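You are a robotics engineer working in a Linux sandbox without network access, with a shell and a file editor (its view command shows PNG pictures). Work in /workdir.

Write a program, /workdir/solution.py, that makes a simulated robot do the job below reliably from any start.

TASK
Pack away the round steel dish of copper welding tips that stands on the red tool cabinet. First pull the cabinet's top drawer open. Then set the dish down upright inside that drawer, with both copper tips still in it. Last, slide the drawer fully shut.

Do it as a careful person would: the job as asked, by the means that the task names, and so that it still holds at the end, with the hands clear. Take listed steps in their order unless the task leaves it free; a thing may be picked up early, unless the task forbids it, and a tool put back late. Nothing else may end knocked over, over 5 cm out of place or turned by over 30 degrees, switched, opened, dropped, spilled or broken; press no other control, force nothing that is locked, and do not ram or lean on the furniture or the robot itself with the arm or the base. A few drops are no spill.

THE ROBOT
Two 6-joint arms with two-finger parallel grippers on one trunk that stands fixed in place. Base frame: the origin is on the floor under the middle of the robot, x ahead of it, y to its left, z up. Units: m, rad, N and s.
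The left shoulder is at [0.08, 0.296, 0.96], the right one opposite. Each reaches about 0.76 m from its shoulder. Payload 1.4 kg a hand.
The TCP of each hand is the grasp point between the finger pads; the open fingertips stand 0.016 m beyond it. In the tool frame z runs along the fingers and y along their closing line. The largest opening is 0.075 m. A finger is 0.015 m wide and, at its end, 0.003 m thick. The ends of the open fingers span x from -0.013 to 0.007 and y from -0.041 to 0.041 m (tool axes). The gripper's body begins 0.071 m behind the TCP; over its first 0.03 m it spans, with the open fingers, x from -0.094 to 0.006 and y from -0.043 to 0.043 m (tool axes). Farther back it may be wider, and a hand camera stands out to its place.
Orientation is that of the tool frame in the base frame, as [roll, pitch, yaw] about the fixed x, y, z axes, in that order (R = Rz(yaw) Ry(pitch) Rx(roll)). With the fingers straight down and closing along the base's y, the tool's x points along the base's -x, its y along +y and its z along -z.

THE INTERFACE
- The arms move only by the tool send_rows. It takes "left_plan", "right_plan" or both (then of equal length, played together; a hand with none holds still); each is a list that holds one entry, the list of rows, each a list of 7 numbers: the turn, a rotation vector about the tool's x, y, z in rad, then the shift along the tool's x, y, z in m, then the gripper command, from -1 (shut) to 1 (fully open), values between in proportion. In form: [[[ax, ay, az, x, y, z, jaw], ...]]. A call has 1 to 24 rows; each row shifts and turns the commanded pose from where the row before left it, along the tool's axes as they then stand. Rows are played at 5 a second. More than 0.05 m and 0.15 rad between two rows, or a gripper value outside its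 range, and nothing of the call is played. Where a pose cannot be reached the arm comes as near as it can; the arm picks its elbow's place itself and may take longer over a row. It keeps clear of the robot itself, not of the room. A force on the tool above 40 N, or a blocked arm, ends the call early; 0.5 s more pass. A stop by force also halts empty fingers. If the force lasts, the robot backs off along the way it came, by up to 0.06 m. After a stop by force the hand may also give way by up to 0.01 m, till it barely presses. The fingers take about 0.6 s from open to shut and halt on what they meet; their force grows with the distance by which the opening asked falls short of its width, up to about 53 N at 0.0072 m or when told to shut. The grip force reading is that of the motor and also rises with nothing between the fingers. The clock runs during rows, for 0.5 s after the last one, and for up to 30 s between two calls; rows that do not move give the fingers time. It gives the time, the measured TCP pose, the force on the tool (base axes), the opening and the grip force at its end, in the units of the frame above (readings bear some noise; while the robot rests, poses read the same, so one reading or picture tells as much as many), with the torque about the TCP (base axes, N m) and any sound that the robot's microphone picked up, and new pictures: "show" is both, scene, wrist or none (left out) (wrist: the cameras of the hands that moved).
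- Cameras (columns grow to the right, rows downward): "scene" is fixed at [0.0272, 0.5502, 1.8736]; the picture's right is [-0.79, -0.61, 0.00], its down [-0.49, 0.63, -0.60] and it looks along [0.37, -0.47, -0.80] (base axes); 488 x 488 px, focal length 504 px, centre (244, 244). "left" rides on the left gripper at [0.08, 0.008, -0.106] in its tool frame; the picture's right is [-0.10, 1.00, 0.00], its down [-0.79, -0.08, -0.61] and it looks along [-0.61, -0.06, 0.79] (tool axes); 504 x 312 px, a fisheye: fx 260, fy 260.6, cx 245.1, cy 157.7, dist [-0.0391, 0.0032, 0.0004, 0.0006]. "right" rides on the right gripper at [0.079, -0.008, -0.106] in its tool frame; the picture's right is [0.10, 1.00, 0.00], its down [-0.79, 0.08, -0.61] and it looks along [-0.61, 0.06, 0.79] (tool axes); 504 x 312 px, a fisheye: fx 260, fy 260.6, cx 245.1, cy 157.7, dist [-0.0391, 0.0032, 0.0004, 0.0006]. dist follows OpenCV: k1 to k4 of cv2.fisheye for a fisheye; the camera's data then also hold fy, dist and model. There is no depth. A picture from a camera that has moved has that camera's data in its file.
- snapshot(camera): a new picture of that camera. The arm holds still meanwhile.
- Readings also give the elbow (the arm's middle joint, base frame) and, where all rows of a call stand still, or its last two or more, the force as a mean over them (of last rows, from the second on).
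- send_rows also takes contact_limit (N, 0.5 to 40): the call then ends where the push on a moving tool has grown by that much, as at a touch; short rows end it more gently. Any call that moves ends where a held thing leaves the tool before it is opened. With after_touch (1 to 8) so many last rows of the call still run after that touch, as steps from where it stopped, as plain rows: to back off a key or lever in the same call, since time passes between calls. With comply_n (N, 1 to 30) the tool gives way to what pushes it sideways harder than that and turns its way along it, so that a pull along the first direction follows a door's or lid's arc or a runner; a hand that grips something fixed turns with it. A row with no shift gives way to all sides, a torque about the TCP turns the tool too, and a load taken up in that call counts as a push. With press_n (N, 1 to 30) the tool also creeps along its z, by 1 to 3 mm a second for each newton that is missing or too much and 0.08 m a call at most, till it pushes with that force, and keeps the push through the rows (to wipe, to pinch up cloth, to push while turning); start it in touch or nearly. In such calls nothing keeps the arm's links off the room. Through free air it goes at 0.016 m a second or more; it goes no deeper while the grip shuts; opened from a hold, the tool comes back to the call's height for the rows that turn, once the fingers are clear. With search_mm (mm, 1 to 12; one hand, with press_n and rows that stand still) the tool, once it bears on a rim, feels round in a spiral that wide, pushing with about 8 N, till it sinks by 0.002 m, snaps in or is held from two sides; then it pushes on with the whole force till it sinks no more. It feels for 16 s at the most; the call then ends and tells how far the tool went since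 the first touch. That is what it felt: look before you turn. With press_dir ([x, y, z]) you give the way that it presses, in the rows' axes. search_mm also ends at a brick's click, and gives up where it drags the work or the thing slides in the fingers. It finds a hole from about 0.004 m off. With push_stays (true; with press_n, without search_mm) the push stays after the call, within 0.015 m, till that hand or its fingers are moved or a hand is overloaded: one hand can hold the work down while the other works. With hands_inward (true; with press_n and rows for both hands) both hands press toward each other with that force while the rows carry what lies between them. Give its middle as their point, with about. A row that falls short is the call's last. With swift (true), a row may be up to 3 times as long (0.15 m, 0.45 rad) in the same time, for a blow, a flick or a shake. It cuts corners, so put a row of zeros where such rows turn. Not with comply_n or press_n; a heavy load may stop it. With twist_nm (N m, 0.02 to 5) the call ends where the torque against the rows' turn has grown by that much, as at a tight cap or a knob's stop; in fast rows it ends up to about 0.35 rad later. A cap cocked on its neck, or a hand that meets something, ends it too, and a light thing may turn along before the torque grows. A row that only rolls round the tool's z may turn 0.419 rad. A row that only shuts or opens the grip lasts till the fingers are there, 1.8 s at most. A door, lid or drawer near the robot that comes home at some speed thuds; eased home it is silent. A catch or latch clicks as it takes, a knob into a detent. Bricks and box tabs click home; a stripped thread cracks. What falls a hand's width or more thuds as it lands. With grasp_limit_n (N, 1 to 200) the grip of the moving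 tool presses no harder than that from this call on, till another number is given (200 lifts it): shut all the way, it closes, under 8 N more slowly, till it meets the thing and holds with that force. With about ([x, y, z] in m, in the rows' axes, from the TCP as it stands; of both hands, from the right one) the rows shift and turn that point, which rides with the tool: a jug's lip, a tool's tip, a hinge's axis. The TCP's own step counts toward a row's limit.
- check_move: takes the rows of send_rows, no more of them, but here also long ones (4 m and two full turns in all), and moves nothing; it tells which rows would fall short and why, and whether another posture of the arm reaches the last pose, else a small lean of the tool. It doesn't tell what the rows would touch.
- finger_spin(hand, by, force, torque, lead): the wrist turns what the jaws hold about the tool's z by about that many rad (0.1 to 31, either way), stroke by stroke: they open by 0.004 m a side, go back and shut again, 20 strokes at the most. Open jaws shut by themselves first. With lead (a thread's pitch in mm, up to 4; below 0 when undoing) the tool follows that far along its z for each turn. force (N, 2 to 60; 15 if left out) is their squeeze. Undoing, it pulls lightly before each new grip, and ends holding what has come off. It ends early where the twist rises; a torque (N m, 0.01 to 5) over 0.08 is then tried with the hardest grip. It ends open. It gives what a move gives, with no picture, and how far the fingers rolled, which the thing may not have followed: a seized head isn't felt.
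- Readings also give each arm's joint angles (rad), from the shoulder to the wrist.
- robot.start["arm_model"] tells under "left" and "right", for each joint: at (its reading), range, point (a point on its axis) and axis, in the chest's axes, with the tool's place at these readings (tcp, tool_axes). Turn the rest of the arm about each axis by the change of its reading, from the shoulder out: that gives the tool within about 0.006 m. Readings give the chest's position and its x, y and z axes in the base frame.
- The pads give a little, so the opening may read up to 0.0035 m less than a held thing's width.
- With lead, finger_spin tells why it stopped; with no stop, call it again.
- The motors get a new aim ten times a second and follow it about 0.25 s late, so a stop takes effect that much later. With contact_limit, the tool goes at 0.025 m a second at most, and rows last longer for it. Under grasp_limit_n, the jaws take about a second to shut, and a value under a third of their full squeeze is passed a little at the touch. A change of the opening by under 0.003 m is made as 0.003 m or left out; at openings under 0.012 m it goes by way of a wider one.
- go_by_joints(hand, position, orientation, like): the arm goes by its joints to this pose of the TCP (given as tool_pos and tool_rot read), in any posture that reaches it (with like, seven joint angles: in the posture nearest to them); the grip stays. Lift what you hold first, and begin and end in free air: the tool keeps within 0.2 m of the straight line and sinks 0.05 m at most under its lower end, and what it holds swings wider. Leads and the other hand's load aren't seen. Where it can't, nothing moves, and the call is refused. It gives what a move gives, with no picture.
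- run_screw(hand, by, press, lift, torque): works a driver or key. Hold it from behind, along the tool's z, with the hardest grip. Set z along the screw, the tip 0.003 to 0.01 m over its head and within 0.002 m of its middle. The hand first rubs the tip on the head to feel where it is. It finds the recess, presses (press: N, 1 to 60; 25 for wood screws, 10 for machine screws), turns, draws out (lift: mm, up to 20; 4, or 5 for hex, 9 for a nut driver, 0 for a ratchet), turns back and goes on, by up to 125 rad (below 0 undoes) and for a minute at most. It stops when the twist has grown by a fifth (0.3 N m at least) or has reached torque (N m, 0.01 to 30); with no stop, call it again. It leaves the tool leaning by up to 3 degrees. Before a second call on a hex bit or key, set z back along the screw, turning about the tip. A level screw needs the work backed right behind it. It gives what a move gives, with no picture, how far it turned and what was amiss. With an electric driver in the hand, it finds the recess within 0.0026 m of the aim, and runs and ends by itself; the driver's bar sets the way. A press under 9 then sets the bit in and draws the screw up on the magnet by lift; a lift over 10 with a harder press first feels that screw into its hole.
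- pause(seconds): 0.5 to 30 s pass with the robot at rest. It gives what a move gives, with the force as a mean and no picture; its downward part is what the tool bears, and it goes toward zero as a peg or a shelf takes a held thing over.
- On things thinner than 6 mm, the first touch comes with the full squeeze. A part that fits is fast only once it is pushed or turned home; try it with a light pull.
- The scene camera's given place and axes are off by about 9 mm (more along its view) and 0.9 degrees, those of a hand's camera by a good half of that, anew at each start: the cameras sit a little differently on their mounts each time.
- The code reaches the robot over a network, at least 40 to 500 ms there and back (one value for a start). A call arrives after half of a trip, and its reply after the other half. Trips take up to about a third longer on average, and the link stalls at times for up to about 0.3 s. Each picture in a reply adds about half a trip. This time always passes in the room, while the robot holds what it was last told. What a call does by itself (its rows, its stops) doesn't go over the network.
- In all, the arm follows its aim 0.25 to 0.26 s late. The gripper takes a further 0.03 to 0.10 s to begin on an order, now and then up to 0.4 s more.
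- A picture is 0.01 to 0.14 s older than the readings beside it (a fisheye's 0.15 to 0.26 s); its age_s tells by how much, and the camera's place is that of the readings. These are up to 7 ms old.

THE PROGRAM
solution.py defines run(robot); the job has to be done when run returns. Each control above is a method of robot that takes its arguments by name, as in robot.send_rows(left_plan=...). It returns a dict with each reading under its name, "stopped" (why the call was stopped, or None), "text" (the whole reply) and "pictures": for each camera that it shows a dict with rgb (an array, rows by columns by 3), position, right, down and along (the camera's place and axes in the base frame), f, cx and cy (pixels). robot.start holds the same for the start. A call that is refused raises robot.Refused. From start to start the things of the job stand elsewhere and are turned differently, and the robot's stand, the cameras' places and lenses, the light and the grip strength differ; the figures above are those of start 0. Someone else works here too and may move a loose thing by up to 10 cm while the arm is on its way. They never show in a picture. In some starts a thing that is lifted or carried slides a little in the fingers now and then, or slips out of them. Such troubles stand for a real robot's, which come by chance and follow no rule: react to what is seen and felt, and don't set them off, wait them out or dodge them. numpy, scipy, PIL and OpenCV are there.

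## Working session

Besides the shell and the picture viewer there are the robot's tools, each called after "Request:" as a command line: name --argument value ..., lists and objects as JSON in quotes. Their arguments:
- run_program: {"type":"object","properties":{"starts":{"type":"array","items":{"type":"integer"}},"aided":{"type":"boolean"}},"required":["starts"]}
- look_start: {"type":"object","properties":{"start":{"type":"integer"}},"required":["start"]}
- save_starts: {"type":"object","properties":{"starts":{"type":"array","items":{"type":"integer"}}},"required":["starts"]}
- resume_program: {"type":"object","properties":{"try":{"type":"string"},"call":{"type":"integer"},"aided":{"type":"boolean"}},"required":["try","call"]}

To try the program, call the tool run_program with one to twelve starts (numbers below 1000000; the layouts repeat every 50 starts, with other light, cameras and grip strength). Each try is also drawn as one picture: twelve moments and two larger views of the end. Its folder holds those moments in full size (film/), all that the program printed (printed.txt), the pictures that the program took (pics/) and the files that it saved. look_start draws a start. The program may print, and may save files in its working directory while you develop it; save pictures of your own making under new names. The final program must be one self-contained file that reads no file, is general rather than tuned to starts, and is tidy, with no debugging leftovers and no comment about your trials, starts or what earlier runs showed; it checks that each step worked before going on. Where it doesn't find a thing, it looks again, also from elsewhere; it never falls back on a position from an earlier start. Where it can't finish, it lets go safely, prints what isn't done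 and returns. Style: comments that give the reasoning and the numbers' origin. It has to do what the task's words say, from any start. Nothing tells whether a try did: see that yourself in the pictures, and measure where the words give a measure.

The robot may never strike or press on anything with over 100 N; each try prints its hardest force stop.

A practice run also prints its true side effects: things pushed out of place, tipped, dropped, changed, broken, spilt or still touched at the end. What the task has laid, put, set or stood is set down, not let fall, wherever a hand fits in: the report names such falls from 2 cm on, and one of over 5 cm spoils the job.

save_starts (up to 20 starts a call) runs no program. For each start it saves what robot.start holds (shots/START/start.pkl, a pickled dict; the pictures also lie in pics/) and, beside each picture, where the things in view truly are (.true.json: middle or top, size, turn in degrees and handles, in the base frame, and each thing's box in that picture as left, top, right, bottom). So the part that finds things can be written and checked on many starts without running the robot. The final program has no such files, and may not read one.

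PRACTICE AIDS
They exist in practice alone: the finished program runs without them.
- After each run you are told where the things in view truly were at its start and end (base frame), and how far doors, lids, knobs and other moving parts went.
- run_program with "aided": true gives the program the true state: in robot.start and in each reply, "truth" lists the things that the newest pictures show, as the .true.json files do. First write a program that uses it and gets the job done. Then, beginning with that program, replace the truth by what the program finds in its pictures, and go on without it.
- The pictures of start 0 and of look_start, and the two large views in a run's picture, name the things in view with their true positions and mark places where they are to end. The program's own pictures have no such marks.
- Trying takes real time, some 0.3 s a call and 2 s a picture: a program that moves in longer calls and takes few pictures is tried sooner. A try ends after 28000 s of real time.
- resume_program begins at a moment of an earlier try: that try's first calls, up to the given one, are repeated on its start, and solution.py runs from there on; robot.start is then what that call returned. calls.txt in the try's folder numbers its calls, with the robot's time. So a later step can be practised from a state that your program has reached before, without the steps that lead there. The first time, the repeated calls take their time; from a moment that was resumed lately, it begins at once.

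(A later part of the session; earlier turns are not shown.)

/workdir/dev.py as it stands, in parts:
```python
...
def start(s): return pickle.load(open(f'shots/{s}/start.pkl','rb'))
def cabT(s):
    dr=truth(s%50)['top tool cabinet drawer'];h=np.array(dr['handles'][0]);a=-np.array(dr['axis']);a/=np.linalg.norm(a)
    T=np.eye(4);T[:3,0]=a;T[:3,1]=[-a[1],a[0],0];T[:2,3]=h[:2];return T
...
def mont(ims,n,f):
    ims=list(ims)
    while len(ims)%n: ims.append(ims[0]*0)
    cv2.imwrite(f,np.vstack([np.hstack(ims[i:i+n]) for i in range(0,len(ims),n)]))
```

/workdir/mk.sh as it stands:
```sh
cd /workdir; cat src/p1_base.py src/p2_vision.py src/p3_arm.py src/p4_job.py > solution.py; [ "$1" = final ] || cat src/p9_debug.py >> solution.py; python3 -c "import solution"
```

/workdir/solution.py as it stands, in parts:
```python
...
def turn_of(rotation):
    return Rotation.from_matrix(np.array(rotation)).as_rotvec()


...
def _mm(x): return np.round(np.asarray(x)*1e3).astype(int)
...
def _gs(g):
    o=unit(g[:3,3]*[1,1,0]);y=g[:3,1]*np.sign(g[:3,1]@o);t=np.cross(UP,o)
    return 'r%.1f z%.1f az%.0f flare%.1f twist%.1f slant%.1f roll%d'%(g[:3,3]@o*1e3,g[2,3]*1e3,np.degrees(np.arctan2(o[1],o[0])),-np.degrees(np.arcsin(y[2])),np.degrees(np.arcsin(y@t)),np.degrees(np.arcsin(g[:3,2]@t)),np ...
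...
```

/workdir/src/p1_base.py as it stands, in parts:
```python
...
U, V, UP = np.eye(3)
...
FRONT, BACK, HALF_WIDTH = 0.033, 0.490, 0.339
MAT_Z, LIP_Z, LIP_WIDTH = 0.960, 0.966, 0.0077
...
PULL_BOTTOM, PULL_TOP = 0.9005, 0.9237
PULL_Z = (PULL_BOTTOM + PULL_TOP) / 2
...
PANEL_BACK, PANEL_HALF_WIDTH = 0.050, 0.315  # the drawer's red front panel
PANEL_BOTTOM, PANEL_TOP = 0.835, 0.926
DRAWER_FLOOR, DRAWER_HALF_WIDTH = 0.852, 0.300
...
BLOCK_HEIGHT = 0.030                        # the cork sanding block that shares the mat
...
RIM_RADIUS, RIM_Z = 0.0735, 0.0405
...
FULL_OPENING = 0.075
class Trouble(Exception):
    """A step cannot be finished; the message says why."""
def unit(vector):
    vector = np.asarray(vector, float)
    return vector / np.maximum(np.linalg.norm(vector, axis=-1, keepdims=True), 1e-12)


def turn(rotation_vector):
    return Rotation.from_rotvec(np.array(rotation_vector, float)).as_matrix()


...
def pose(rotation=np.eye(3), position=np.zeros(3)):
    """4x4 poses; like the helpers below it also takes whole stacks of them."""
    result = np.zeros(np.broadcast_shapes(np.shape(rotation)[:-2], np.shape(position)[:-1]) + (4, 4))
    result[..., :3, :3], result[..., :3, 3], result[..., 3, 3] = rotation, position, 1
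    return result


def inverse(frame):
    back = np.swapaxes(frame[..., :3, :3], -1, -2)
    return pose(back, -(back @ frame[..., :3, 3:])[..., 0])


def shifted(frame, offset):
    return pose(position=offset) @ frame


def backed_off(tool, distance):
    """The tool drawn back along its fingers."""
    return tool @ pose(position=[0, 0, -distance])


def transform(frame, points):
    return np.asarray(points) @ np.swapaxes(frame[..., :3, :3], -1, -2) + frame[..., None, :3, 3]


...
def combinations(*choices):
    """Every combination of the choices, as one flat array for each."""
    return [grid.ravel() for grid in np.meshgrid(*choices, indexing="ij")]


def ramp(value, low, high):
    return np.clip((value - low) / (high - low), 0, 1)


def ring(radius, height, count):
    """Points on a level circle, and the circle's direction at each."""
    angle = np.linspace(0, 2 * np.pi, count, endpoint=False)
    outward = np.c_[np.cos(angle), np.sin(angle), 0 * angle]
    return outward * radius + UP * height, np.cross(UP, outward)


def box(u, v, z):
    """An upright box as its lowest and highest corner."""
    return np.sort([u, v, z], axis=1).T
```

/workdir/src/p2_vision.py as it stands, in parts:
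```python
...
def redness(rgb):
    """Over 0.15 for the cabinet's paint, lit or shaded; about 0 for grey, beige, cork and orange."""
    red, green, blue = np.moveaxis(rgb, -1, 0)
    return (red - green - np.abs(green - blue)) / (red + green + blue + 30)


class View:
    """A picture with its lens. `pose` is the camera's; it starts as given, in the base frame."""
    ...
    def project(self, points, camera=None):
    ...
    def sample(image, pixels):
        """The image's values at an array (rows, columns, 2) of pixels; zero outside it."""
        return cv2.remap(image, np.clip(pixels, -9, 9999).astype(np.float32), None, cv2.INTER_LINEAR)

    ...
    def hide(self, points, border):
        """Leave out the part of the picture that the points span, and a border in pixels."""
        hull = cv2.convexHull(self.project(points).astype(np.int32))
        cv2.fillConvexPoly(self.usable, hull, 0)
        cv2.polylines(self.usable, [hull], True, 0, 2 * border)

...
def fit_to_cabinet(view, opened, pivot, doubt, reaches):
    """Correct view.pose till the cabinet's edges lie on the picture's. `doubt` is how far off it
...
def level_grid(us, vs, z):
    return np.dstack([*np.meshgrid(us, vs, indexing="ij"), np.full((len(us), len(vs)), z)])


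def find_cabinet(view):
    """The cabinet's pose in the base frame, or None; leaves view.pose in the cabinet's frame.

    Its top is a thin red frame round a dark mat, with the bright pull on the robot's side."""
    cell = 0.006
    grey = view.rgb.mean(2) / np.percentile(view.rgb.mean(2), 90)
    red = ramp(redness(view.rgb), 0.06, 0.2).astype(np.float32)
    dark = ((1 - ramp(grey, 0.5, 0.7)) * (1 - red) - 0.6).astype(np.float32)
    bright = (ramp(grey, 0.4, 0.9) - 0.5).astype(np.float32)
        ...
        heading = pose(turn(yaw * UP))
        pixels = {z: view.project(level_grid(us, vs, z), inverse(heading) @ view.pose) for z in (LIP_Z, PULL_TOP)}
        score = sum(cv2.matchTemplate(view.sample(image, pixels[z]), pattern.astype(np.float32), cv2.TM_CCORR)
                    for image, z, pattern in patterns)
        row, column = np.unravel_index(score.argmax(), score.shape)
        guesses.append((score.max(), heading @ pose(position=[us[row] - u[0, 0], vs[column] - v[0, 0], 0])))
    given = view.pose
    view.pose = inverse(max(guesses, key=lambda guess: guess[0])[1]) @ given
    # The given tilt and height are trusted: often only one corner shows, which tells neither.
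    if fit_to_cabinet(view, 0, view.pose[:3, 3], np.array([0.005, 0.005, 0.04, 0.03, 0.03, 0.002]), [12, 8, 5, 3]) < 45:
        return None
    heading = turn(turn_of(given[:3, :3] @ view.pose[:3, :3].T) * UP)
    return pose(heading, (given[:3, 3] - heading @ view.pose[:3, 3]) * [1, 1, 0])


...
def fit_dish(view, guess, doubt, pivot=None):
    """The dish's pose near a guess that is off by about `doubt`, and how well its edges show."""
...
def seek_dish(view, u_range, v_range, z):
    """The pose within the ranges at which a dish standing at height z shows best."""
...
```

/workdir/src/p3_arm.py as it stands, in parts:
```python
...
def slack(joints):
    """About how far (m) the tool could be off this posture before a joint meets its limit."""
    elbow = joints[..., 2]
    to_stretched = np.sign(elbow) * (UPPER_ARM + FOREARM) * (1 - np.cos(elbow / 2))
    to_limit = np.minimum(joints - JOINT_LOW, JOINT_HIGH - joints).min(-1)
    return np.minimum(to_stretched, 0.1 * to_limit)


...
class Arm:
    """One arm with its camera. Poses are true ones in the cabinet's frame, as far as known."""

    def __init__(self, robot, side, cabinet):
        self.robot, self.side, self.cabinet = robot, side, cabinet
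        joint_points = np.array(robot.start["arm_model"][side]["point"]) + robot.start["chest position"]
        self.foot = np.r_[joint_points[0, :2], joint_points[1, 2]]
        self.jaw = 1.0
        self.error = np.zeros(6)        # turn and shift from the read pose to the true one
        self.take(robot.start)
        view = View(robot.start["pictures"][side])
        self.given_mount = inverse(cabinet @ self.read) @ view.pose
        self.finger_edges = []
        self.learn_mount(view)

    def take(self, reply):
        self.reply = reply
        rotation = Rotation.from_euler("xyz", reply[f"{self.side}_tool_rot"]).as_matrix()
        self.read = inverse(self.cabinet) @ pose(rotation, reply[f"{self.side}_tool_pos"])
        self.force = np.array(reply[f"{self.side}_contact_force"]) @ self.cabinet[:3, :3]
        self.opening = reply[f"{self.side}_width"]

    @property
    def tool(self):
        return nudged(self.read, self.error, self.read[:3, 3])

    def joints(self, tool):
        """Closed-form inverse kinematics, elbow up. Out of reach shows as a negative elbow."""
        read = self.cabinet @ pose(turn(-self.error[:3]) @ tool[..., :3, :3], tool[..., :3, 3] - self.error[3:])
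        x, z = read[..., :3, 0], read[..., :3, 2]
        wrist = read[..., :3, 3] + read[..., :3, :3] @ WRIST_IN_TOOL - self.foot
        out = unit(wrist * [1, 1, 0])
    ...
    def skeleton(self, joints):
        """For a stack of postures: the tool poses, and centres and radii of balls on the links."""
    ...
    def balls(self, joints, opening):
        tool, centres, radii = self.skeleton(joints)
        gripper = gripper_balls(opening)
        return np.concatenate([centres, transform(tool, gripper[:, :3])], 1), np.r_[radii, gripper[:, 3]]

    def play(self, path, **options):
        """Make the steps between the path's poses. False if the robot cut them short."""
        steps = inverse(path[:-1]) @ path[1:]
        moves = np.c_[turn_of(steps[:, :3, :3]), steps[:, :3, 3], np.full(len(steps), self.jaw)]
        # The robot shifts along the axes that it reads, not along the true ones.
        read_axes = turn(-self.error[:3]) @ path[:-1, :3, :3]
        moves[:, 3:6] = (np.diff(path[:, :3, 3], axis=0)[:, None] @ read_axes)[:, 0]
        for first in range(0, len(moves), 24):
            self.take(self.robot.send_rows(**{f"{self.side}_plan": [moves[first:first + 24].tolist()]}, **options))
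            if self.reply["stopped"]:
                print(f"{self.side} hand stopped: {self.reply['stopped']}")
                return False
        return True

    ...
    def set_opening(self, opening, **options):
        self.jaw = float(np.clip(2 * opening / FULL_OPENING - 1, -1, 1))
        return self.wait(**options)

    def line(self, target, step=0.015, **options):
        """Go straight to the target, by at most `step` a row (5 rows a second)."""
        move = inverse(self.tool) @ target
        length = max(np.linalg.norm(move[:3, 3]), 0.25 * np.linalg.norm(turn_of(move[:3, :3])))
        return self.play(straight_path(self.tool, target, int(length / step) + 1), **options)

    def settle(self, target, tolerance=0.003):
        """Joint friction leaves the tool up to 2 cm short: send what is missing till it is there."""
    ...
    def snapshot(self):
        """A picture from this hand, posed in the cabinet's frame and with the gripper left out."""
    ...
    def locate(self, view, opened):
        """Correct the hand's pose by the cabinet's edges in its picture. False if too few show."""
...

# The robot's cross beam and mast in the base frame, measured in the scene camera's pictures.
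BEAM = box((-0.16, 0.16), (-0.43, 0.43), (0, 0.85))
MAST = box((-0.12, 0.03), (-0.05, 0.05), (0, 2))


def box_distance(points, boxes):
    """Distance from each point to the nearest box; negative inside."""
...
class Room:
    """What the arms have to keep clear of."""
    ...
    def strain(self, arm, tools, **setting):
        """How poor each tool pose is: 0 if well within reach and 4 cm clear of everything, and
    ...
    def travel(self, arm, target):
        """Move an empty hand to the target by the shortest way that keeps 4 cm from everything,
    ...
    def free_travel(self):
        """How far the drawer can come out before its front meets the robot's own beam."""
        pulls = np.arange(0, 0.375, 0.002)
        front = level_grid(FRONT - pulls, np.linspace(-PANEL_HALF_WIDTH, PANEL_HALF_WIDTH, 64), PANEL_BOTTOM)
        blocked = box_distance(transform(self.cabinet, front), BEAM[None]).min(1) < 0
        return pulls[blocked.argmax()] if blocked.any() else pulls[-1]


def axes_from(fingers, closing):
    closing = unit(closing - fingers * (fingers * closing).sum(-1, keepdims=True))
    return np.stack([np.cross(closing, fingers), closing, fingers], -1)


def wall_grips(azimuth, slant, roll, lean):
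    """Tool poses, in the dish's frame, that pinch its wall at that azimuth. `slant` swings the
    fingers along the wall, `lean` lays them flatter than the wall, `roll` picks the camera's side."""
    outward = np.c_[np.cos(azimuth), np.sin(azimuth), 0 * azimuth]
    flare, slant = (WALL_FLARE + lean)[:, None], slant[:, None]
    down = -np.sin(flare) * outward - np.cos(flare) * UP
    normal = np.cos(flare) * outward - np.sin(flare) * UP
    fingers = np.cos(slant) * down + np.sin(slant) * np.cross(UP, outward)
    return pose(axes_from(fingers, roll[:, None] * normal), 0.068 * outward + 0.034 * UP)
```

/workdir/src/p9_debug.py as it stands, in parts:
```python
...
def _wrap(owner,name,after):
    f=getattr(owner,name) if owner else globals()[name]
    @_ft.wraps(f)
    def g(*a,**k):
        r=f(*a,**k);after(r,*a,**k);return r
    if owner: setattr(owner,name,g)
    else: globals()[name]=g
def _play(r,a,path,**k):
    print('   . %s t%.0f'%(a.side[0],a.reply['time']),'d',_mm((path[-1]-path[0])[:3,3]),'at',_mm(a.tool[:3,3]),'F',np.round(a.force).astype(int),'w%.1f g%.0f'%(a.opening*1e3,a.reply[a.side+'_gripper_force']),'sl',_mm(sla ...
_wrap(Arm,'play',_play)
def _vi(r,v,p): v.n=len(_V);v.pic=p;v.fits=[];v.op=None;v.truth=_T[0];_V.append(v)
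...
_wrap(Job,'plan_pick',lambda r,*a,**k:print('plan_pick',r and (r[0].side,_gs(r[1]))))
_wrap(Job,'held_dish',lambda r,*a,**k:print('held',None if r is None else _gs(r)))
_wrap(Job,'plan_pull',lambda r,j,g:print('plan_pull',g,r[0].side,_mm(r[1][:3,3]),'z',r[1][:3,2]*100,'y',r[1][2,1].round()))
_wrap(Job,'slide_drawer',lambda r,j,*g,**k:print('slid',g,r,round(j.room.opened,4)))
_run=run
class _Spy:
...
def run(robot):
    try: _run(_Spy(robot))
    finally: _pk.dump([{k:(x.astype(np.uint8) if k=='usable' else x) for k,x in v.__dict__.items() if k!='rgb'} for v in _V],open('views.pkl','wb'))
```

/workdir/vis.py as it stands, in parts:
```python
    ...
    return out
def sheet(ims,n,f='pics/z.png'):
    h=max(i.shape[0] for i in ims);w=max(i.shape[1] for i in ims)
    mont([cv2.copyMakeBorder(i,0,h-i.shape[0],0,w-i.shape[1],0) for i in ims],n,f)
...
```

```bash
cd /workdir && cat >> src/p2_vision.py <<'E'

def seen_opening(view):
    """How far the top drawer stands out, by the line where its bright pull meets the red front."""
    us = np.arange(-0.40, 0.07, 0.001)
    colours = view.sample(view.rgb, view.project(level_grid(us, np.linspace(-0.27, 0.27, 55), PULL_TOP)))
    red = ramp(redness(colours), 0.04, 0.15)
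    steel = ramp(colours.mean(2) / np.percentile(view.rgb.mean(2), 90), 0.3, 1) * (1 - red)
    scores = [(steel[row - 30:row].mean(0) * red[row:row + 12].mean(0)).sum() for row in range(30, len(us) - 12)]
    return FRONT - us[30 + np.argmax(scores)]


def orange_patches(view, centre, size, cell):
    """The cork- or copper-coloured patches in a level rectangle, each as an array of points."""
    grid = centre + level_grid(*(np.arange(-side / 2, side / 2, cell) for side in size), 0)
    pixels = view.project(grid)
    colours, shown = view.sample(view.rgb, pixels), view.sample(view.usable, pixels) > 0.99
    if not shown.any():
        return []
    grey = np.median(colours[shown], axis=0) + 1        # mat and steel give the camera's colour cast
    red, green, blue = np.moveaxis(colours * grey.mean() / grey, -1, 0)
    orange = (red - blue > 0.12 * (red + green + blue + 60)) & (green - blue > 0.25 * (red - blue)) & (red > green)
    count, labels = cv2.connectedComponents(cv2.medianBlur((orange & shown).astype(np.uint8), 3))
    return [grid[labels == label] for label in range(1, count)]

E
cat > t5.py <<'E'
import sys,pickle,os
from vis import *
exec(open('src/p3_arm.py').read())
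cache=pickle.load(open('cab.pkl','rb')) if os.path.exists('cab.pkl') else {}
for s in sorted(int(p) for p in os.listdir('shots')):
    v=View(start(s)['pictures']['scene'])
    if s not in cache: C=find_cabinet(v);cache[s]=(C,v.pose)
    C,v.pose=cache[s]
    if C is None: print(s,'NONE');continue
    a,b=Room(C,[]).free_travel(),Room(cabT(s),[]).free_travel()
    P=orange_patches(v,np.array([(FRONT+BACK)/2,0,MAT_Z+BLOCK_HEIGHT]),(.45,.66),.004)
    P=[(len(p)*16//100,(p.min(0)[:2]*1e3).astype(int).tolist(),(p.max(0)[:2]*1e3).astype(int).tolist()) for p in P if len(p)*.16>20]
    print(s,'free %d err %d'%(b*1e3,(a-b)*1e3),'open %.0f'%(seen_opening(v)*1e3),*P)
pickle.dump(cache,open('cab.pkl','wb'))
E
python3 t5.py
```

```text
0 free 332 err 19 open -4
1 free 374 err 0 open -3 (78, [76, 174], [188, 254])
2 free 374 err 0 open -1
3 free 230 err -12 open -0 (74, [84, 130], [196, 230])
4 free 374 err 0 open -5 (88, [84, 150], [196, 230])
5 free 280 err 8 open -3 (102, [64, 142], [192, 226])
6 free 332 err -24 open 2 (102, [88, 138], [200, 226])
7 free 280 err 15 open 10 (86, [92, 142], [196, 226])
8 free 332 err 19 open -5 (85, [68, 154], [192, 230])
9 free 374 err 0 open -3 (72, [64, 142], [184, 218])
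10 free 374 err 0 open -2 (78, [84, 150], [196, 230])
11 free 280 err 0 open -6 (87, [76, 146], [192, 226])
12 free 374 err 0 open 6 (51, [88, 122], [196, 218])
13 free 374 err 0 open -5 (91, [60, 158], [188, 230]) (21, [424, -282], [484, -217])
14 free 374 err 0 open -4 (91, [80, 150], [192, 230])
15 free 280 err 13 open -3 (91, [84, 138], [192, 226])
16 free 280 err 23 open 3 (86, [88, 146], [192, 226])
17 free 374 err 0 open -3 (84, [72, 150], [192, 226])
18 free 280 err -12 open 6 (81, [88, 150], [192, 230])
19 free 332 err 16 open 1 (85, [88, 146], [196, 226])
20 free 230 err 6 open -5 (31, [112, 146], [196, 222])
21 free 280 err 0 open -0 (95, [88, 134], [196, 226])
22 free 280 err 25 open 6 (89, [88, 146], [196, 230])
23 free 280 err 49 open -9 (68, [72, 158], [188, 226])
24 free 230 err -8 open -4 (64, [96, 138], [192, 230])
25 free 280 err 17 open -5 (85, [84, 142], [188, 226])
26 free 280 err 2 open 2 (97, [88, 134], [196, 226])
27 free 280 err -4 open 9 (86, [88, 146], [200, 226])
28 free 230 err -21 open 5 (88, [88, 146], [196, 230]) (25, [376, -213], [408, -129])
29 free 374 err 0 open -5 (86, [68, 162], [192, 230]) (36, [356, -165], [452, -105])
30 free 332 err 2 open 3 (94, [88, 138], [196, 230])
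31 free 230 err -4 open 3 (66, [92, 146], [192, 226])
32 free 230 err 11 open 2 (74, [92, 142], [196, 226])
33 free 280 err -18 open 4 (89, [92, 142], [196, 226])
34 free 62 err -3 open -2 (110, [60, 134], [192, 226])
35 free 280 err 33 open 2 (84, [92, 150], [196, 230])
36 free 280 err -4 open -6 (82, [80, 146], [192, 226])
37 free 280 err 31 open 2 (81, [88, 154], [196, 230])
38 free 280 err 13 open -3 (86, [76, 146], [192, 226])
39 free 112 err -2 open 4 (93, [88, 138], [196, 230])
40 free 374 err 0 open -2 (87, [52, 158], [188, 230]) (39, [344, -197], [468, -137])
41 free 280 err 6 open -3 (39, [68, 158], [176, 230])
42 free 280 err 6 open 7 (97, [92, 126], [192, 222])
43 free 374 err 0 open -3 (87, [72, 158], [192, 230])
44 free 280 err -12 open -2 (82, [88, 142], [196, 226])
45 free 280 err -28 open -3 (72, [84, 134], [196, 226])
46 free 280 err -26 open 7 (99, [92, 126], [196, 226])
47 free 374 err 0 open -5 (54, [116, 178], [192, 258]) (214, [236, -330], [312, 94])
48 free 280 err 41 open 13 (86, [88, 134], [192, 230])
49 free 280 err -16 open 13 (83, [92, 142], [200, 226])
```

```bash
cd /workdir && cat > t6.py <<'E'
from vis import *
ims=[]
for s in [0,3,6,20,23,28,35,45,46,48,1,39]:
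    v=View(start(s)['pictures']['scene'])
    g=level_grid(np.arange(.26,.04,-.002),np.arange(.5,-.5,-.002),.85)
    im=(255*(v.sample(v.rgb,v.project(g))[:,:,::-1]/255)**.7).astype(np.uint8).copy()
    im[50,::6]=(0,255,0);cv2.putText(im,str(s),(3,14),0,.5,(0,255,255),1);ims.append(im)
mont(ims,3,'pics/z.png')
E
python3 t6.py
```

```text
(no output)
```

View /workdir/pics/z.png

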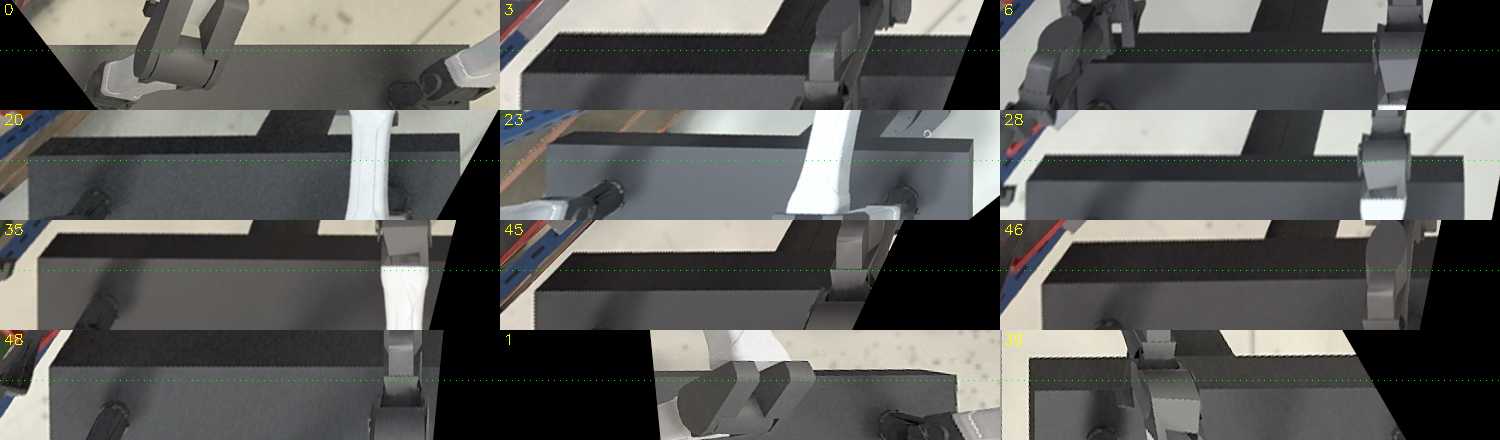

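```bash
cd /workdir && cat > t6.py <<'E'
from vis import *
exec(open('src/p3_arm.py').read())
cache=pickle.load(open('cab.pkl','rb'))
def beam_offset(view,cabinet):
    offsets=np.arange(-0.06,0.06,0.002)
    pixels=view.project(level_grid(BEAM[1,0]+offsets,np.linspace(-0.4,0.4,81),BEAM[1,2]),cabinet@view.pose)
    shown=view.sample(view.usable,pixels).min(0)>0.99
    shade=np.log(view.sample(view.rgb.mean(2),pixels)[:,shown]+10)
    step=np.abs(np.median(shade[4:]-shade[:-4],axis=1))
    first=np.argmax(step>0.08)
    return offsets[2+first+step[first:first+4].argmax()],step[first:first+4].max(),step[:max(first-3,1)].max()
R=[]
for s in range(50):
    v=View(start(s)['pictures']['scene']);C,v.pose=cache[s]
    o,st,bg=beam_offset(v,C)
    p=[[-.2,.315,0]]
    e=(transform(C,p)-transform(cabT(s),p))[0]
    R.append([e[0],e[1],o]);print(s,(e[:2]*1e3).round(),round(o*1e3),'%.2f %.2f'%(st,bg),end=' | ')
R=np.array(R);print();print(R.mean(0)*1e3,R.std(0)*1e3,np.polyfit(R[:,2],R[:,0],1)*100,np.std(R[:,0]-R[:,2])*1e3,np.sort(R[:,0]-R[:,2])*1e3)
E
python3 t6.py
```

```text
0 [14. -5.] 8 0.93 0.03 | 1 [ 0. -3.] 6 0.29 0.03 | 2 [16. 16.] 22 0.72 0.01 | 3 [-9.  0.] -18 0.78 0.02 | 4 [6. 1.] 6 0.69 0.01 | 5 [6. 1.] 2 0.57 0.03 | 6 [-17.  -3.] -24 0.63 0.01 | 7 [ 11. -31.] 6 0.61 0.01 | 8 [15. -2.] 18 0.49 0.02 | 9 [6. 9.] 8 0.74 0.03 | 10 [10.  2.] 6 0.79 0.01 | 11 [ -0. -15.] 2 0.50 0.02 | 12 [ -1. -15.] -10 0.64 0.01 | 13 [ 6. 10.] 8 0.14 0.03 | 14 [ -5. -11.] -12 0.79 0.01 | 15 [  9. -24.] 6 0.95 0.01 | 16 [ 16. -20.] 12 0.69 0.01 | 17 [ 2. 10.] 6 0.77 0.03 | 18 [-10. -28.] -12 0.75 0.01 | 19 [13. 13.] 6 0.58 0.01 | 20 [3. 9.] 8 0.65 0.03 | 21 [-0. 22.] -2 0.79 0.01 | 22 [ 17. -28.] 16 0.57 0.03 | 23 [ 35. -14.] 42 0.56 0.01 | 24 [-6. -5.] -10 1.05 0.02 | 25 [13. -6.] 8 0.92 0.02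 | 26 [ 1. -1.] 0 0.67 0.03 | 27 [-4. -9.] -2 0.55 0.01 | 28 [-17.   0.] -26 0.76 0.01 | 29 [-4. -2.] -4 0.20 0.02 | 30 [  2. -13.] -2 0.98 0.01 | 31 [-4.  5.] -8 0.55 0.01 | 32 [ 7. 14.] 16 0.90 0.01 | 33 [-14. -12.] -24 0.94 0.02 | 34 [14. -3.] 6 0.74 0.01 | 35 [ 23. -11.] 22 0.80 0.01 | 36 [-4.  4.] -4 1.00 0.02 | 37 [ 22. -33.] 24 0.81 0.01 | 38 [  9. -12.] 4 0.97 0.01 | 39 [ 5. -2.] 4 0.36 0.01 | 40 [17. -4.] -52 0.01 0.01 | 41 [ 4. 10.] 4 0.39 0.01 | 42 [  3. -37.] 6 0.50 0.02 | 43 [ 7. -3.] -56 nan nan | 44 [-10.   0.] -12 1.02 0.01 | 45 [-20. -16.] -34 1.02 0.01 | 46 [-19. -19.] -24 0.52 0.01 | 47 [-2. -2.] -2 0.98 0.01 | 48 [ 29. -35.] 26 0.87 0.02 | 49 [-11.   9.] -18 0.73 0.01 | 
[ 3.7 -5.7 -1. ] [12.  13.7 18.1] [44.5  0.4] 13.398918134954537 [-8.7 -6.7 -5.9 -5.8 -5.1 -3.9 -3.1 -2.9 -2.4 -2.2 -2.  -2.  -1.8 -0.2 -0.1  0.   0.2  0.4  1.1  1.2  1.3  1.3  1.5  2.2  2.5  2.8  3.3  4.   4.1  4.1  4.2  4.4  4.4  4.6  4.6  4.8  4.9  6.1  6.9
  7.1  7.3  7.5  7.7  8.9  9.1  9.1 10.2 13.8 63.2 68.8]
numpy/_core/fromnumeric.py:3860: RuntimeWarning: Mean of empty slice.
  return _methods._mean(a, axis=axis, dtype=dtype,
numpy/_core/_methods.py:136: RuntimeWarning: invalid value encountered in divide
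  ret = um.true_divide(
```

```bash
cd /workdir && python3 - <<'E'
import re
def sub(f,a,b):
    s=open(f).read();assert s.count(a)==1,(f,a,s.count(a));open(f,'w').write(s.replace(a,b))
beam='''# The robot's cross beam and mast in the base frame, measured in the scene camera's pictures.
BEAM = box((-0.16, 0.16), (-0.43, 0.43), (0, 0.85))
MAST = box((-0.12, 0.03), (-0.05, 0.05), (0, 2))


'''
sub('src/p3_arm.py',beam,'')
s=open('src/p1_base.py').read();open('src/p1_base.py','w').write(s+beam)
sub('src/p2_vision.py','''def find_cabinet(view):''','''def beam_offset(view, cabinet):
    """How far ahead of its true place the top front edge of the robot's beam shows; 0 if hidden."""
    offsets = np.arange(-0.06, 0.06, 0.002)
    pixels = view.project(level_grid(BEAM[1, 0] + offsets, np.linspace(-0.4, 0.4, 81), BEAM[1, 2]), cabinet @ view.pose)
    shown = view.sample(view.usable, pixels).min(0) > 0.99
    if shown.sum() < 25:
        return 0
    shade = np.log(view.sample(view.rgb.mean(2), pixels)[:, shown] + 10)
    step = np.abs(np.median(shade[4:] - shade[:-4], axis=1))
    first = np.argmax(step > 0.08)      # the even top varies by 3 % at most
    return offsets[2 + first + step[first:first + 4].argmax()] if first else 0


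def find_cabinet(view):''')
sub('src/p2_vision.py','''    # The given tilt and height are trusted: often only one corner shows, which tells neither.
    if fit_to_cabinet(view, 0, view.pose[:3, 3], np.array([0.005, 0.005, 0.04, 0.03, 0.03, 0.002]), [12, 8, 5, 3]) < 45:
        return None
''','''    # The scene camera's given tilt and height are trusted: one corner alone tells neither.
    doubt = [0.005, 0.005, 0.04, 0.03, 0.03, 0.002] if view.fisheye is None else [0.04, 0.04, 0.1, 0.05, 0.05, 0.012]
    if fit_to_cabinet(view, 0, view.pose[:3, 3], doubt, [12, 8, 5, 3]) < 45:
        return None
''')
sub('src/p3_arm.py','''    def __init__(self, robot, side, cabinet):
        self.robot, self.side, self.cabinet = robot, side, cabinet
''','''    def __init__(self, robot, side):
        self.robot, self.side = robot, side
        self.cabinet = pose()           # the base frame stands in till the cabinet is found
''')
sub('src/p3_arm.py','''    @property
    def tool(self):''','''    def work_at(self, cabinet):
        self.cabinet = cabinet
        self.take(self.reply)

    @property
    def tool(self):''')
sub('src/p3_arm.py','''                print(f"{self.side} hand stopped: {self.reply['stopped']}")
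''','')
sub('src/p3_arm.py','0.068 * outward + 0.034 * UP','0.069 * outward + 0.036 * UP')
E
cat > src/p4_job.py <<'E'
# ---------------------------------------------------------------------------------------------
# The job
# ---------------------------------------------------------------------------------------------

WANTED_TRAVEL = 0.27        # leaves 5 cm before and behind the dish
LEAST_TRAVEL = 0.185        # the panel, the dish and 1 cm before and behind it
BEAM_MARGIN = 0.018         # three times the doubt in the drawer's free travel
PULL_GRIP_DEPTH = 0.008     # of the TCP; leaves the fingertips 9 mm short of the drawer's front
PINCH_OPENING = 0.030       # round the dish's wall: wider, and the lower fingertip meets the lip
CARRY_Z = MAT_Z + BLOCK_HEIGHT + 0.003      # of the dish's foot: just over the lip and the block
LEAST_SUPPORT = 0.34        # the dish's edges score 0.4 to 0.6, other things' up to 0.3


def distance(first, second):
    return np.linalg.norm((first - second)[:3, 3])


def holds_pull(arm):
    return 0.018 < arm.opening < 0.033      # it is 0.023 high, more if taken askew


def holds_dish(arm):
    return 0.002 < arm.opening < 0.014      # its rolled rim is 0.006 thick


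class Job:
    def __init__(self, robot):
        self.robot = robot
        self.arms = [Arm(robot, side) for side in ("left", "right")]
        self.scene_pose = View(robot.start["pictures"]["scene"]).pose
        self.room = None
        self.puller = None      # the arm that holds the drawer's pull
        self.dish = None        # its pose where it was last seen standing
        self.shut_reading = 0   # what seen_opening makes of the shut drawer
        self.viewpoints = itertools.cycle([None] + [[0.17, v, MAT_Z] for v in (0, 0.15, -0.15)] + [[-0.08, 0, DRAWER_FLOOR]])

    # --- looking ---

    def scene(self):
        view = View(self.robot.snapshot(camera="scene")["pictures"]["scene"])
        view.pose = self.scene_pose
        return view

    def views_of_room(self):
        """The scene camera's view, then those of the hands, raised and panned from side to side."""
        yield View(self.robot.start["pictures"]["scene"])
        for swing, arm in itertools.product((0, 0.6, -0.6), self.arms):
            arm.swing([[heading, -0.3, 1.15, 1.35, 0, 0] for heading in (arm.joints(arm.tool)[0], swing)])
            yield self.scene()
            yield arm.snapshot()

    def survey(self):
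        for view in self.views_of_room():
            cabinet = find_cabinet(view)
            if cabinet is not None:
                break
        else:
            raise Trouble("the red tool cabinet is nowhere to be seen")
        if view.fisheye is None:
            # The camera's own error shifts the beam in the picture, and the nearer cabinet by 0.8 of that.
            cabinet = shifted(cabinet, -0.8 * beam_offset(view, cabinet) * U)
            self.scene_pose = view.pose
        else:
            self.scene_pose = inverse(cabinet) @ self.scene_pose
            view = self.scene()
        for arm in self.arms:
            arm.work_at(cabinet)
        self.room = Room(cabinet, self.arms)
        self.shut_reading = seen_opening(view)
        self.spot_things(view)

    def spot_things(self, view, looseness=0.2):
        """Search the mat and the open drawer for the block and the standing dish. `looseness`
        scales how far the view's own tilt and height may be off."""
        for patch in orange_patches(view, [0.2, 0, MAT_Z + BLOCK_HEIGHT], (0.32, 0.64), 0.004):
            if 0.004 < len(patch) * 0.004 ** 2 < 0.013:      # its top is 0.007 square metres
                self.room.loose["block"] = np.array([patch.min(0) - BLOCK_HEIGHT * UP, patch.max(0)])
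        guesses = [seek_dish(view, (FRONT + 0.01, BACK - 0.05), (-0.29, 0.29), MAT_Z)]
        if self.room.opened > 0.1:
            guesses.append(seek_dish(view, (PANEL_BACK + 0.06 - self.room.opened, FRONT), (-0.24, 0.24), DRAWER_FLOOR))
        doubt = [0.02 * looseness, 0.02 * looseness, 0.001, 0.004, 0.004, 0.003 * looseness]
        dish, support = max((fit_dish(view, guess, doubt) for guess in guesses), key=lambda fit: fit[1])
        if support > LEAST_SUPPORT:
            self.dish = pose(position=dish[:3, 3])
            self.room.loose["dish"] = box((-RIM_RADIUS, RIM_RADIUS), (-RIM_RADIUS, RIM_RADIUS), (0, RIM_Z)) + dish[:3, 3]
        else:
            self.dish = None        # it may be anywhere, so the hands keep over the whole mat
            self.room.loose["dish"] = box((FRONT, BACK), (-HALF_WIDTH, HALF_WIDTH), (MAT_Z, MAT_Z + RIM_Z))

    def look(self, arm):
        view = arm.snapshot()
        self.spot_things(view, 1 if arm.locate(view, self.room.opened) else 3)
        return view

    def look_at(self, point):
        """Point a hand at the point from 0.16 m, which puts it in the clear part of its camera's
        picture, as steeply from above as is easy."""
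        zenith, azimuth, roll = (np.radians(angles)[:, None] for angles in combinations(
            range(5, 66, 15), range(0, 360, 15), range(0, 360, 30)))
        axes = turn(azimuth * UP) @ turn((np.pi - zenith) * V) @ turn(roll * UP)
        tools = backed_off(pose(axes, point), 0.16)
        costs = [self.room.strain(arm, tools) + 3 * (arm is self.puller)
                 - 8 * unit((tools @ arm.mount)[:, :3, 3] - point)[:, 2] for arm in self.arms]
        if not np.isfinite(np.min(costs)):
            return None
        arm, best = np.unravel_index(np.argmin(costs), np.shape(costs))
        self.move(self.arms[arm], tools[best])
        return self.look(self.arms[arm])

    def find_dish(self):
        """Take the viewpoints in turn, so that one that misleads is not asked twice running."""
        for point in itertools.islice(self.viewpoints, 6):
            if point is None:
                self.park()
                self.spot_things(self.scene())
            else:
                self.look_at(point)
            if self.dish is not None:
                return
        raise Trouble("the dish is nowhere to be seen standing upright")

    # --- getting about ---

    def move(self, arm, target):
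        if arm is self.puller:
            self.leave_pull()
        arm.jaw = 1
        self.room.travel(arm, target)

    def park(self):
        """Fold the free arms up over their shoulders, out of the drawer's way and the scene camera's."""
        watched = level_grid(np.linspace(-0.2, 0.25, 5), np.linspace(-0.2, 0.2, 5), MAT_Z).reshape(-1, 3)
        eye = self.scene_pose[:3, 3]
        for arm in self.arms:
            if arm is self.puller:
                continue
            now = arm.joints(arm.tool)
            postures = np.array([[swing, -0.3, 1.65, 0.8, 0, np.clip(now[5], -1.7, 1.7)] for swing in np.linspace(-1.5, 1.5, 31)])
            centres, radii = arm.balls(postures, FULL_OPENING)
            off_sight = np.linalg.norm(np.cross(centres[:, :, None] - eye, unit(watched - eye)), axis=-1)
            hidden = (off_sight < radii[:, None]).any(1).mean(1)
            tools = arm.skeleton(postures)[0]
            cost = np.minimum(self.room.strain(arm, tools), 100) + 10 * hidden + 0.3 * np.abs(postures[:, 0] - now[0])
            self.move(arm, tools[cost.argmin()])

    # --- the drawer ---

    def plan_pull(self, goal):
        """The arm and the level grip on the pull with which the whole stroke goes most easily."""
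        v, yaw, dip, roll = combinations(np.linspace(-0.24, 0.24, 17), np.radians(np.arange(-30, 31, 10)),
                                         np.radians([0, 8]), [-1, 1])
        fingers = np.c_[np.cos(dip) * np.cos(yaw), np.cos(dip) * np.sin(yaw), -np.sin(dip)]
        grips = pose(axes_from(fingers, roll[:, None] * UP), PULL_GRIP_DEPTH * U + v[:, None] * V + PULL_Z * UP)
        costs = []
        for arm in self.arms:
            cost = 3 * yaw ** 2 + 2 * dip + 4 * v ** 2
            for opened, back in itertools.product(np.linspace(self.room.opened, goal, 3), (0, 0.05)):
                tools = backed_off(shifted(grips, -opened * U), back)
                cost = cost + self.room.strain(arm, tools, opened=opened, without="pull")
            costs.append(cost)
        if not np.isfinite(np.min(costs)):
            raise Trouble("neither hand reaches the drawer's pull over its stroke")
        arm, best = np.unravel_index(np.argmin(costs), np.shape(costs))
        return self.arms[arm], shifted(grips[best], -self.room.opened * U)

    def take_pull(self, goal):
        arm, grip = self.plan_pull(goal)
        self.move(arm, backed_off(grip, 0.075 if self.room.opened < 0.1 else 0.05))
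        for _ in range(3):
            if arm.locate(arm.snapshot(), self.room.opened):
                arm.settle(backed_off(grip, 0.04), 0.006)
                arm.locate(arm.snapshot(), self.room.opened)
                arm.settle(grip, 0.004)
                arm.set_opening(0)
                if holds_pull(arm):
                    self.puller = arm
                    return
                arm.set_opening(FULL_OPENING)
            arm.line(backed_off(grip, 0.05))
        raise Trouble("the fingers do not get hold of the drawer's pull")

    def leave_pull(self):
        arm, self.puller = self.puller, None
        arm.set_opening(FULL_OPENING)
        arm.settle(backed_off(arm.tool, 0.05), 0.008)

    def slide_drawer(self, goal, step, **options):
        arm = self.puller
        shut_at = arm.tool[0, 3] + self.room.opened
        arm.line(shifted(arm.tool, (self.room.opened - goal) * U), step, **options)
        self.room.opened = shut_at - arm.tool[0, 3]

    def open_drawer(self):
        self.survey()
        goal = min(WANTED_TRAVEL, self.room.free_travel() - BEAM_MARGIN)
        if goal < LEAST_TRAVEL:
            raise Trouble(f"the robot's own beam lets the drawer out by {self.room.free_travel():.2f} m only, too little for the dish")
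        self.park()
        for _ in range(3):
            self.take_pull(goal)
            self.slide_drawer(goal - 0.02, 0.01)
            self.slide_drawer(goal, 0.003, contact_limit=15)
            seen = seen_opening(self.scene()) - self.shut_reading
            if not holds_pull(self.puller):
                self.room.opened = seen
                self.leave_pull()
            if self.room.opened > LEAST_TRAVEL:
                return
            if self.puller:
                self.leave_pull()
        raise Trouble("the drawer does not come out far enough")

    def shut_drawer(self):
        for _ in range(3):
            self.park()
            if self.puller is None:
                self.take_pull(0)
            if self.room.opened > 0.02:
                self.slide_drawer(0.015, 0.01)
            self.slide_drawer(-0.015, 0.0015, contact_limit=15)
            self.leave_pull()
            self.room.opened = max(self.room.opened, 0)
            self.park()
            self.room.opened = seen_opening(self.scene()) - self.shut_reading
            if self.room.opened < 0.004:
                return
        raise Trouble("the drawer does not go home")

    # --- the dish ---

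    def plan_set_down(self, arm, grip, pick):
        """The cost and the dish pose of the easiest place in the drawer for this grip."""
        v, yaw = combinations(np.linspace(-0.16, 0.16, 9), np.radians(np.arange(0, 360, 10)))
        middle = (PANEL_BACK - self.room.opened + FRONT) / 2
        dishes = pose(turn(yaw[:, None] * UP), middle * U + v[:, None] * V + DRAWER_FLOOR * UP)
        tools = dishes @ grip
        cost = (2 * self.room.strain(arm, tools, opening=0.02, without="dish")
                + self.room.strain(arm, backed_off(tools, 0.04), opening=0.02, without="dish")
                + self.room.strain(arm, shifted(tools, (CARRY_Z - DRAWER_FLOOR) * UP), opening=0, without="dish")
                + 0.3 * ((arm.joints(tools) - arm.joints(pick))[:, 4:] ** 2).sum(1) + 3 * v ** 2)
        return cost.min(), dishes[cost.argmin()]

    def plan_pick(self):
        """The arm that serves best, and its pose on the dish before and after the fingers shut."""
        azimuth, slant, roll, lean = combinations(np.radians(np.arange(0, 360, 7.5)), np.radians(np.arange(-20, 21, 10)),
                                                  [-1, 1], np.radians(np.arange(0, 41, 5)))
        approaches, grips = wall_grips(azimuth, slant, roll, lean), wall_grips(azimuth, slant, roll, 0 * lean)
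        tools = self.dish @ approaches
        plans = []
        for arm in self.arms:
            cost = (self.room.strain(arm, tools, opening=PINCH_OPENING, without="dish")
                    + self.room.strain(arm, hovering(tools), without="dish") / 2
                    + 4 * slant ** 2 + 14 * lean + (arm is self.puller))
            for side in (-1, 1):
                for best in np.argsort(np.where(roll == side, cost, np.inf))[:8]:
                    total = cost[best] + self.plan_set_down(arm, grips[best], tools[best])[0]
                    plans.append((total, arm, approaches[best], grips[best]))
        total, *plan = min(plans, key=lambda plan: plan[0])
        if not np.isfinite(total):
            raise Trouble("the dish stands out of both hands' reach")
        return plan

    def take_dish(self, arm, approach):
        """Close in on the dish, looking anew at each stage. False if it has moved or is missed."""
        self.move(arm, hovering(self.dish @ approach))
        for allowed, gap in ((0.03, 0.035), (0.015, 0)):
            expected = self.dish
            self.look(arm)
            if self.dish is None or distance(self.dish, expected) > allowed or slack(arm.joints(self.dish @ approach)) < 0.001:
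                return False
            arm.set_opening(PINCH_OPENING)
            arm.settle(backed_off(self.dish @ approach, gap), 0.0025 + gap / 15)
        arm.set_opening(0.012)
        arm.set_opening(0)
        return holds_dish(arm)

    def seen_grip(self, arm, grip):
        """The hand's pose on the dish as its camera sees it now; also corrects the hand's own pose."""
        view = arm.snapshot()
        for looseness in (1, 2.5):
            doubt = looseness * np.array([0.1, 0.1, 0.1, 0.004, 0.004, 0.004])
            dish, support = fit_dish(view, arm.tool @ inverse(grip), doubt, arm.tool[:3, 3])
            if support > LEAST_SUPPORT:
                grip = inverse(dish) @ arm.tool
                break
        view.hide(transform(arm.tool @ inverse(grip), ring(RIM_RADIUS, RIM_Z, 24)[0]), 4)
        arm.locate(view, self.room.opened)
        return grip

    def carry_dish(self, arm, grip):
        """Lift the dish, carry it level over the drawer and lower it, looking at each stop whether
        it has slid in the fingers. Ends early if it has left them."""
        arm.line(shifted(backed_off(arm.tool, 0.01), 0.025 * UP), 0.008)
        if not holds_dish(arm):
            return
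        grip = self.seen_grip(arm, grip)
        arm.settle(shifted(arm.tool, (CARRY_Z + grip[2, 3] - arm.tool[2, 3]) * UP), 0.007)
        place = self.plan_set_down(arm, grip, arm.tool)[1]
        for height in (CARRY_Z - DRAWER_FLOOR, 0.10, 0.06, 0.02):
            arm.settle(shifted(place, height * UP) @ grip, 0.006)
            if not holds_dish(arm):
                return
            grip = self.seen_grip(arm, grip)
        self.touch_down(arm, (place @ grip)[2, 3])

    @staticmethod
    def touch_down(arm, height):
        """Sink in small steps till the hand is just under that height or the floor holds it up."""
        start = arm.tool[2, 3]
        for sent in np.arange(0.003, 0.06, 0.003):
            arm.line(shifted(arm.tool, -0.003 * UP))
            behind = sent - (start - arm.tool[2, 3])
            if arm.tool[2, 3] < height - 0.004 or behind > 0.018 or arm.force[2] > 10 or not holds_dish(arm):
                return

    @staticmethod
    def leave_dish(arm):
        if arm.opening < PINCH_OPENING:
            arm.set_opening(PINCH_OPENING)
        arm.settle(hovering(arm.tool), 0.012)

    def stow_dish(self):
        for _ in range(10):
            if self.dish is None:
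                self.find_dish()
            if self.dish[2, 3] < PANEL_TOP:
                self.check_tips()
                return
            arm, approach, grip = self.plan_pick()
            if self.take_dish(arm, approach):
                self.carry_dish(arm, grip)
            if arm.jaw < 1:
                self.leave_dish(arm)
                arm.set_opening(FULL_OPENING)
                self.look(arm)
        raise Trouble("the dish keeps getting away")

    def check_tips(self):
        self.look_at(self.dish[:3, 3])


def run(robot):
    job = Job(robot)
    steps = [("pull the top drawer open", job.open_drawer),
             ("set the dish down in it with both tips", job.stow_dish),
             ("slide the drawer shut", job.shut_drawer)]
    try:
        while steps:
            steps[0][1]()
            steps.pop(0)
        print("Done: the dish stands in the shut top drawer with both tips in it.")
    except (Trouble, robot.Refused) as trouble:
        print(f"Not done: {'; '.join(name for name, _ in steps)} ({trouble}).")
E
cat >> src/p3_arm.py <<'E'

def hovering(tool):
    """From a pose on the dish's wall to one where even wide open fingers are clear over its rim."""
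    return shifted(backed_off(tool, 0.06), 0.07 * (1 + tool[..., 2, 2, None]) * UP + 0.012 * UP)


E
python3 - <<'E'
s=open('/workdir/src/p9_debug.py').read()
s=s.replace("'held_dish'","'seen_grip'").replace("[l for l in a.reply['text'].split('\\n') if not l.startswith(('left','right','chest','time'))]","[l[:110] for l in a.reply['text'].split('\\n') if not l.startswith(('left','right','chest','time','stops so'))]")
s=s.replace("_run=run","_wrap(None,'seen_opening',lambda r,v:print('seen_opening #%d %.3f'%(v.n,r)))\n_run=run")
s=s.replace("    try: _run(_Spy(robot))\n    finally:","    import builtins;f=open('log.txt','w')\n    def p(*a):\n        builtins.print(*a,file=f,flush=True)\n        if str(a[0]).startswith(('Done','Not','Could')): builtins.print(*a)\n    globals()['print']=p\n    try: _run(_Spy(robot))\n    finally:")
open('/workdir/src/p9_debug.py','w').write(s)
E
sh mk.sh
```

```text
(no output)
```

Request:
run_program --starts '[13]' --aided true

```text
start 13: the program crashed; ended at 0 s after 0 calls; force stops 0; side effects: none; picture: runs/009_start13/film.png
truly, at the start (base frame, m): top tool cabinet drawer middle [0.743, 0.135, 0.872], slid to 0.0 (shut 0.0, open 0.375); steel parts dish middle [0.796, 0.117, 0.981], turned -45.0 degrees; sanding block middle [0.587, 0.262, 0.975], turned 45.0 degrees; parts bin middle [0.297, 0.579, 0.86], turned -49.0 degrees
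truly, at the end (base frame, m): top tool cabinet drawer middle [0.743, 0.135, 0.872], slid to 0.0 (shut 0.0, open 0.375); steel parts dish middle [0.796, 0.117, 0.981], turned -45.0 degrees; sanding block middle [0.587, 0.262, 0.975], turned 45.0 degrees; parts bin middle [0.297, 0.579, 0.86], turned -49.0 degrees
truly, parts that move: top tool cabinet drawer slides from 0 (shut) to 375 (open) mm: 0 at the start, 0 to 0 on the way, 0 at the end
Traceback (most recent call last):
  File "solution.py", line 1151, in run
    try: _run(_Spy(robot))
         ~~~~^^^^^^^^^^^^^
  File "solution.py", line 1082, in run
    job = Job(robot)
  File "solution.py", line 768, in __init__
    self.arms = [Arm(robot, side) for side in ("left", "right")]
                 ~~~^^^^^^^^^^^^^
  File "solution.py", line 500, in __init__
    self.given_mount = inverse(cabinet @ self.read) @ view.pose
                               ^^^^^^^
NameError: name 'cabinet' is not defined. Did you mean: 'self.cabinet'?
```

```bash
cd /workdir && sed -i 's/inverse(cabinet @ self.read) @ view.pose/inverse(self.read) @ view.pose/' src/p3_arm.py && sh mk.sh && cat > t7.py <<'E'
# offline planning check on saved starts
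import sys,time
from dev import *
src=open('solution.py').read();exec(src)
import builtins
print=lambda *a:None
class R: pass
for s in map(int,sys.argv[1:]):
    r=R();r.start=start(s);j=Job(r);t=time.time();j.survey()
    def mv(arm,target): arm.read=target
    j.room.travel=mv
    goal=min(WANTED_TRAVEL,j.room.free_travel()-BEAM_MARGIN)
    try:
        j.park();a,g=j.plan_pull(goal);a.read=shifted(g,-goal*U);j.puller=a;j.room.opened=goal
        if j.dish is None: builtins.print(s,'no dish');continue
        b,ap_,gr=j.plan_pick();c,pl=j.plan_set_down(b,gr,j.dish@ap_)
        builtins.print(s,'goal %d (free %d)'%(goal*1e3,Room(cabT(s),[]).free_travel()*1e3),a.side[0],b.side[0],_gs(ap_)[12:].replace('twist0.0 ','').replace('twist-0.0 ',''),'sl',_mm(slack(b.joints(j.dish@ap_))),'place v',_mm(pl[1,3]),'yaw %d'%np.degrees(turn_of(pl[:3,:3])[2]),'c%.1f'%c)
    except Trouble as e: builtins.print(s,e)
E
python3 t7.py 0 1 2 3 4 5 8 9 13 15 19 20 23 28 45 47 48
```

```text
0 goal 270 (free 332) r l az142 flare38.0 slant10.0 roll1 sl 20 place v 0 yaw -19 c0.5
1 goal 270 (free 374) l r az-165 flare58.0 slant10.0 roll-1 sl 21 place v -40 yaw 29 c0.6
2 goal 270 (free 374) r l az150 flare43.0 slant20.0 roll1 sl 22 place v 40 yaw -19 c0.6
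3 goal 220 (free 230) r l az150 flare18.0 slant10.0 roll1 sl 24 place v 0 yaw -30 c0.6
4 goal 270 (free 374) r l az142 flare48.0 slant20.0 roll1 sl 18 place v 0 yaw -19 c0.6
5 goal 268 (free 280) r l az150 flare18.0 slant20.0 roll1 sl 25 place v 0 yaw -19 c0.6
8 goal 270 (free 332) r l az150 flare18.0 slant10.0 roll1 sl 24 place v 0 yaw -30 c0.6
9 goal 270 (free 374) r l az120 flare53.0 slant10.0 roll-1 sl 22 place v 120 yaw -10 c0.5
13 goal 270 (free 374) r l az142 flare53.0 slant10.0 roll1 sl 17 place v 40 yaw -30 c0.6
15 goal 270 (free 280) r l az142 flare28.0 slant20.0 roll1 sl 23 place v 40 yaw -19 c0.6
19 goal 270 (free 332) r l az98 flare43.0 slant-10.0 roll-1 sl 18 place v 0 yaw -10 c0.6
20 goal 208 (free 230) r l az142 flare18.0 slant20.0 roll1 sl 23 place v 40 yaw -10 c0.6
23 goal 264 (free 280) r l az135 flare33.0 slant10.0 roll1 sl 25 place v 0 yaw -19 c0.5
28 goal 218 (free 230) r l az142 flare18.0 slant10.0 roll1 sl 33 place v 0 yaw -19 c0.5
45 goal 270 (free 280) r l az158 flare18.0 slant20.0 roll-1 sl 53 place v 0 yaw -30 c0.4
47 no dish
48 goal 270 (free 280) r l az150 flare18.0 slant20.0 roll-1 sl 45 place v 0 yaw -30 c0.4
```

Request:
run_program --starts '[13]' --aided true

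```text
start 13: the program ran to its end; ended at 107 s after 72 calls; force stops 0; side effects: tip was pushed out of place; picture: runs/010_start13/film.png
truly, at the start (base frame, m): top tool cabinet drawer middle [0.743, 0.135, 0.872], slid to 0.0 (shut 0.0, open 0.375); steel parts dish middle [0.796, 0.117, 0.981], turned -45.0 degrees; sanding block middle [0.587, 0.262, 0.975], turned 45.0 degrees; parts bin middle [0.297, 0.579, 0.86], turned -49.0 degrees
truly, at the end (base frame, m): top tool cabinet drawer middle [0.743, 0.135, 0.872], slid to 0.0 (shut 0.0, open 0.375); steel parts dish middle [0.727, 0.175, 0.873], turned -58.0 degrees; sanding block middle [0.587, 0.262, 0.975], turned 45.0 degrees; new contact tip middle [0.67, 0.17, 0.87], turned -84.0 degrees; new contact tip middle [0.677, 0.201, 0.869], turned -119.0 degrees
truly, parts that move: top tool cabinet drawer slides from 0 (shut) to 375 (open) mm: 0 at the start, 0 to 268.6 on the way, 0 at the end; second tool cabinet drawer slides from 0 (shut) to 375 (open) mm: 0 at the start, 0 to 0 on the way, 0 at the end; third tool cabinet drawer slides from 0 (shut) to 375 (open) mm: 0 at the start, 0 to 0 on the way, 0 at the end; fourth tool cabinet drawer slides from 0 (shut) to 375 (open) mm: 0 at the start, 0 to 0 on the way, 0 at the end
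Done: the dish stands in the shut top drawer with both tips in it.
```

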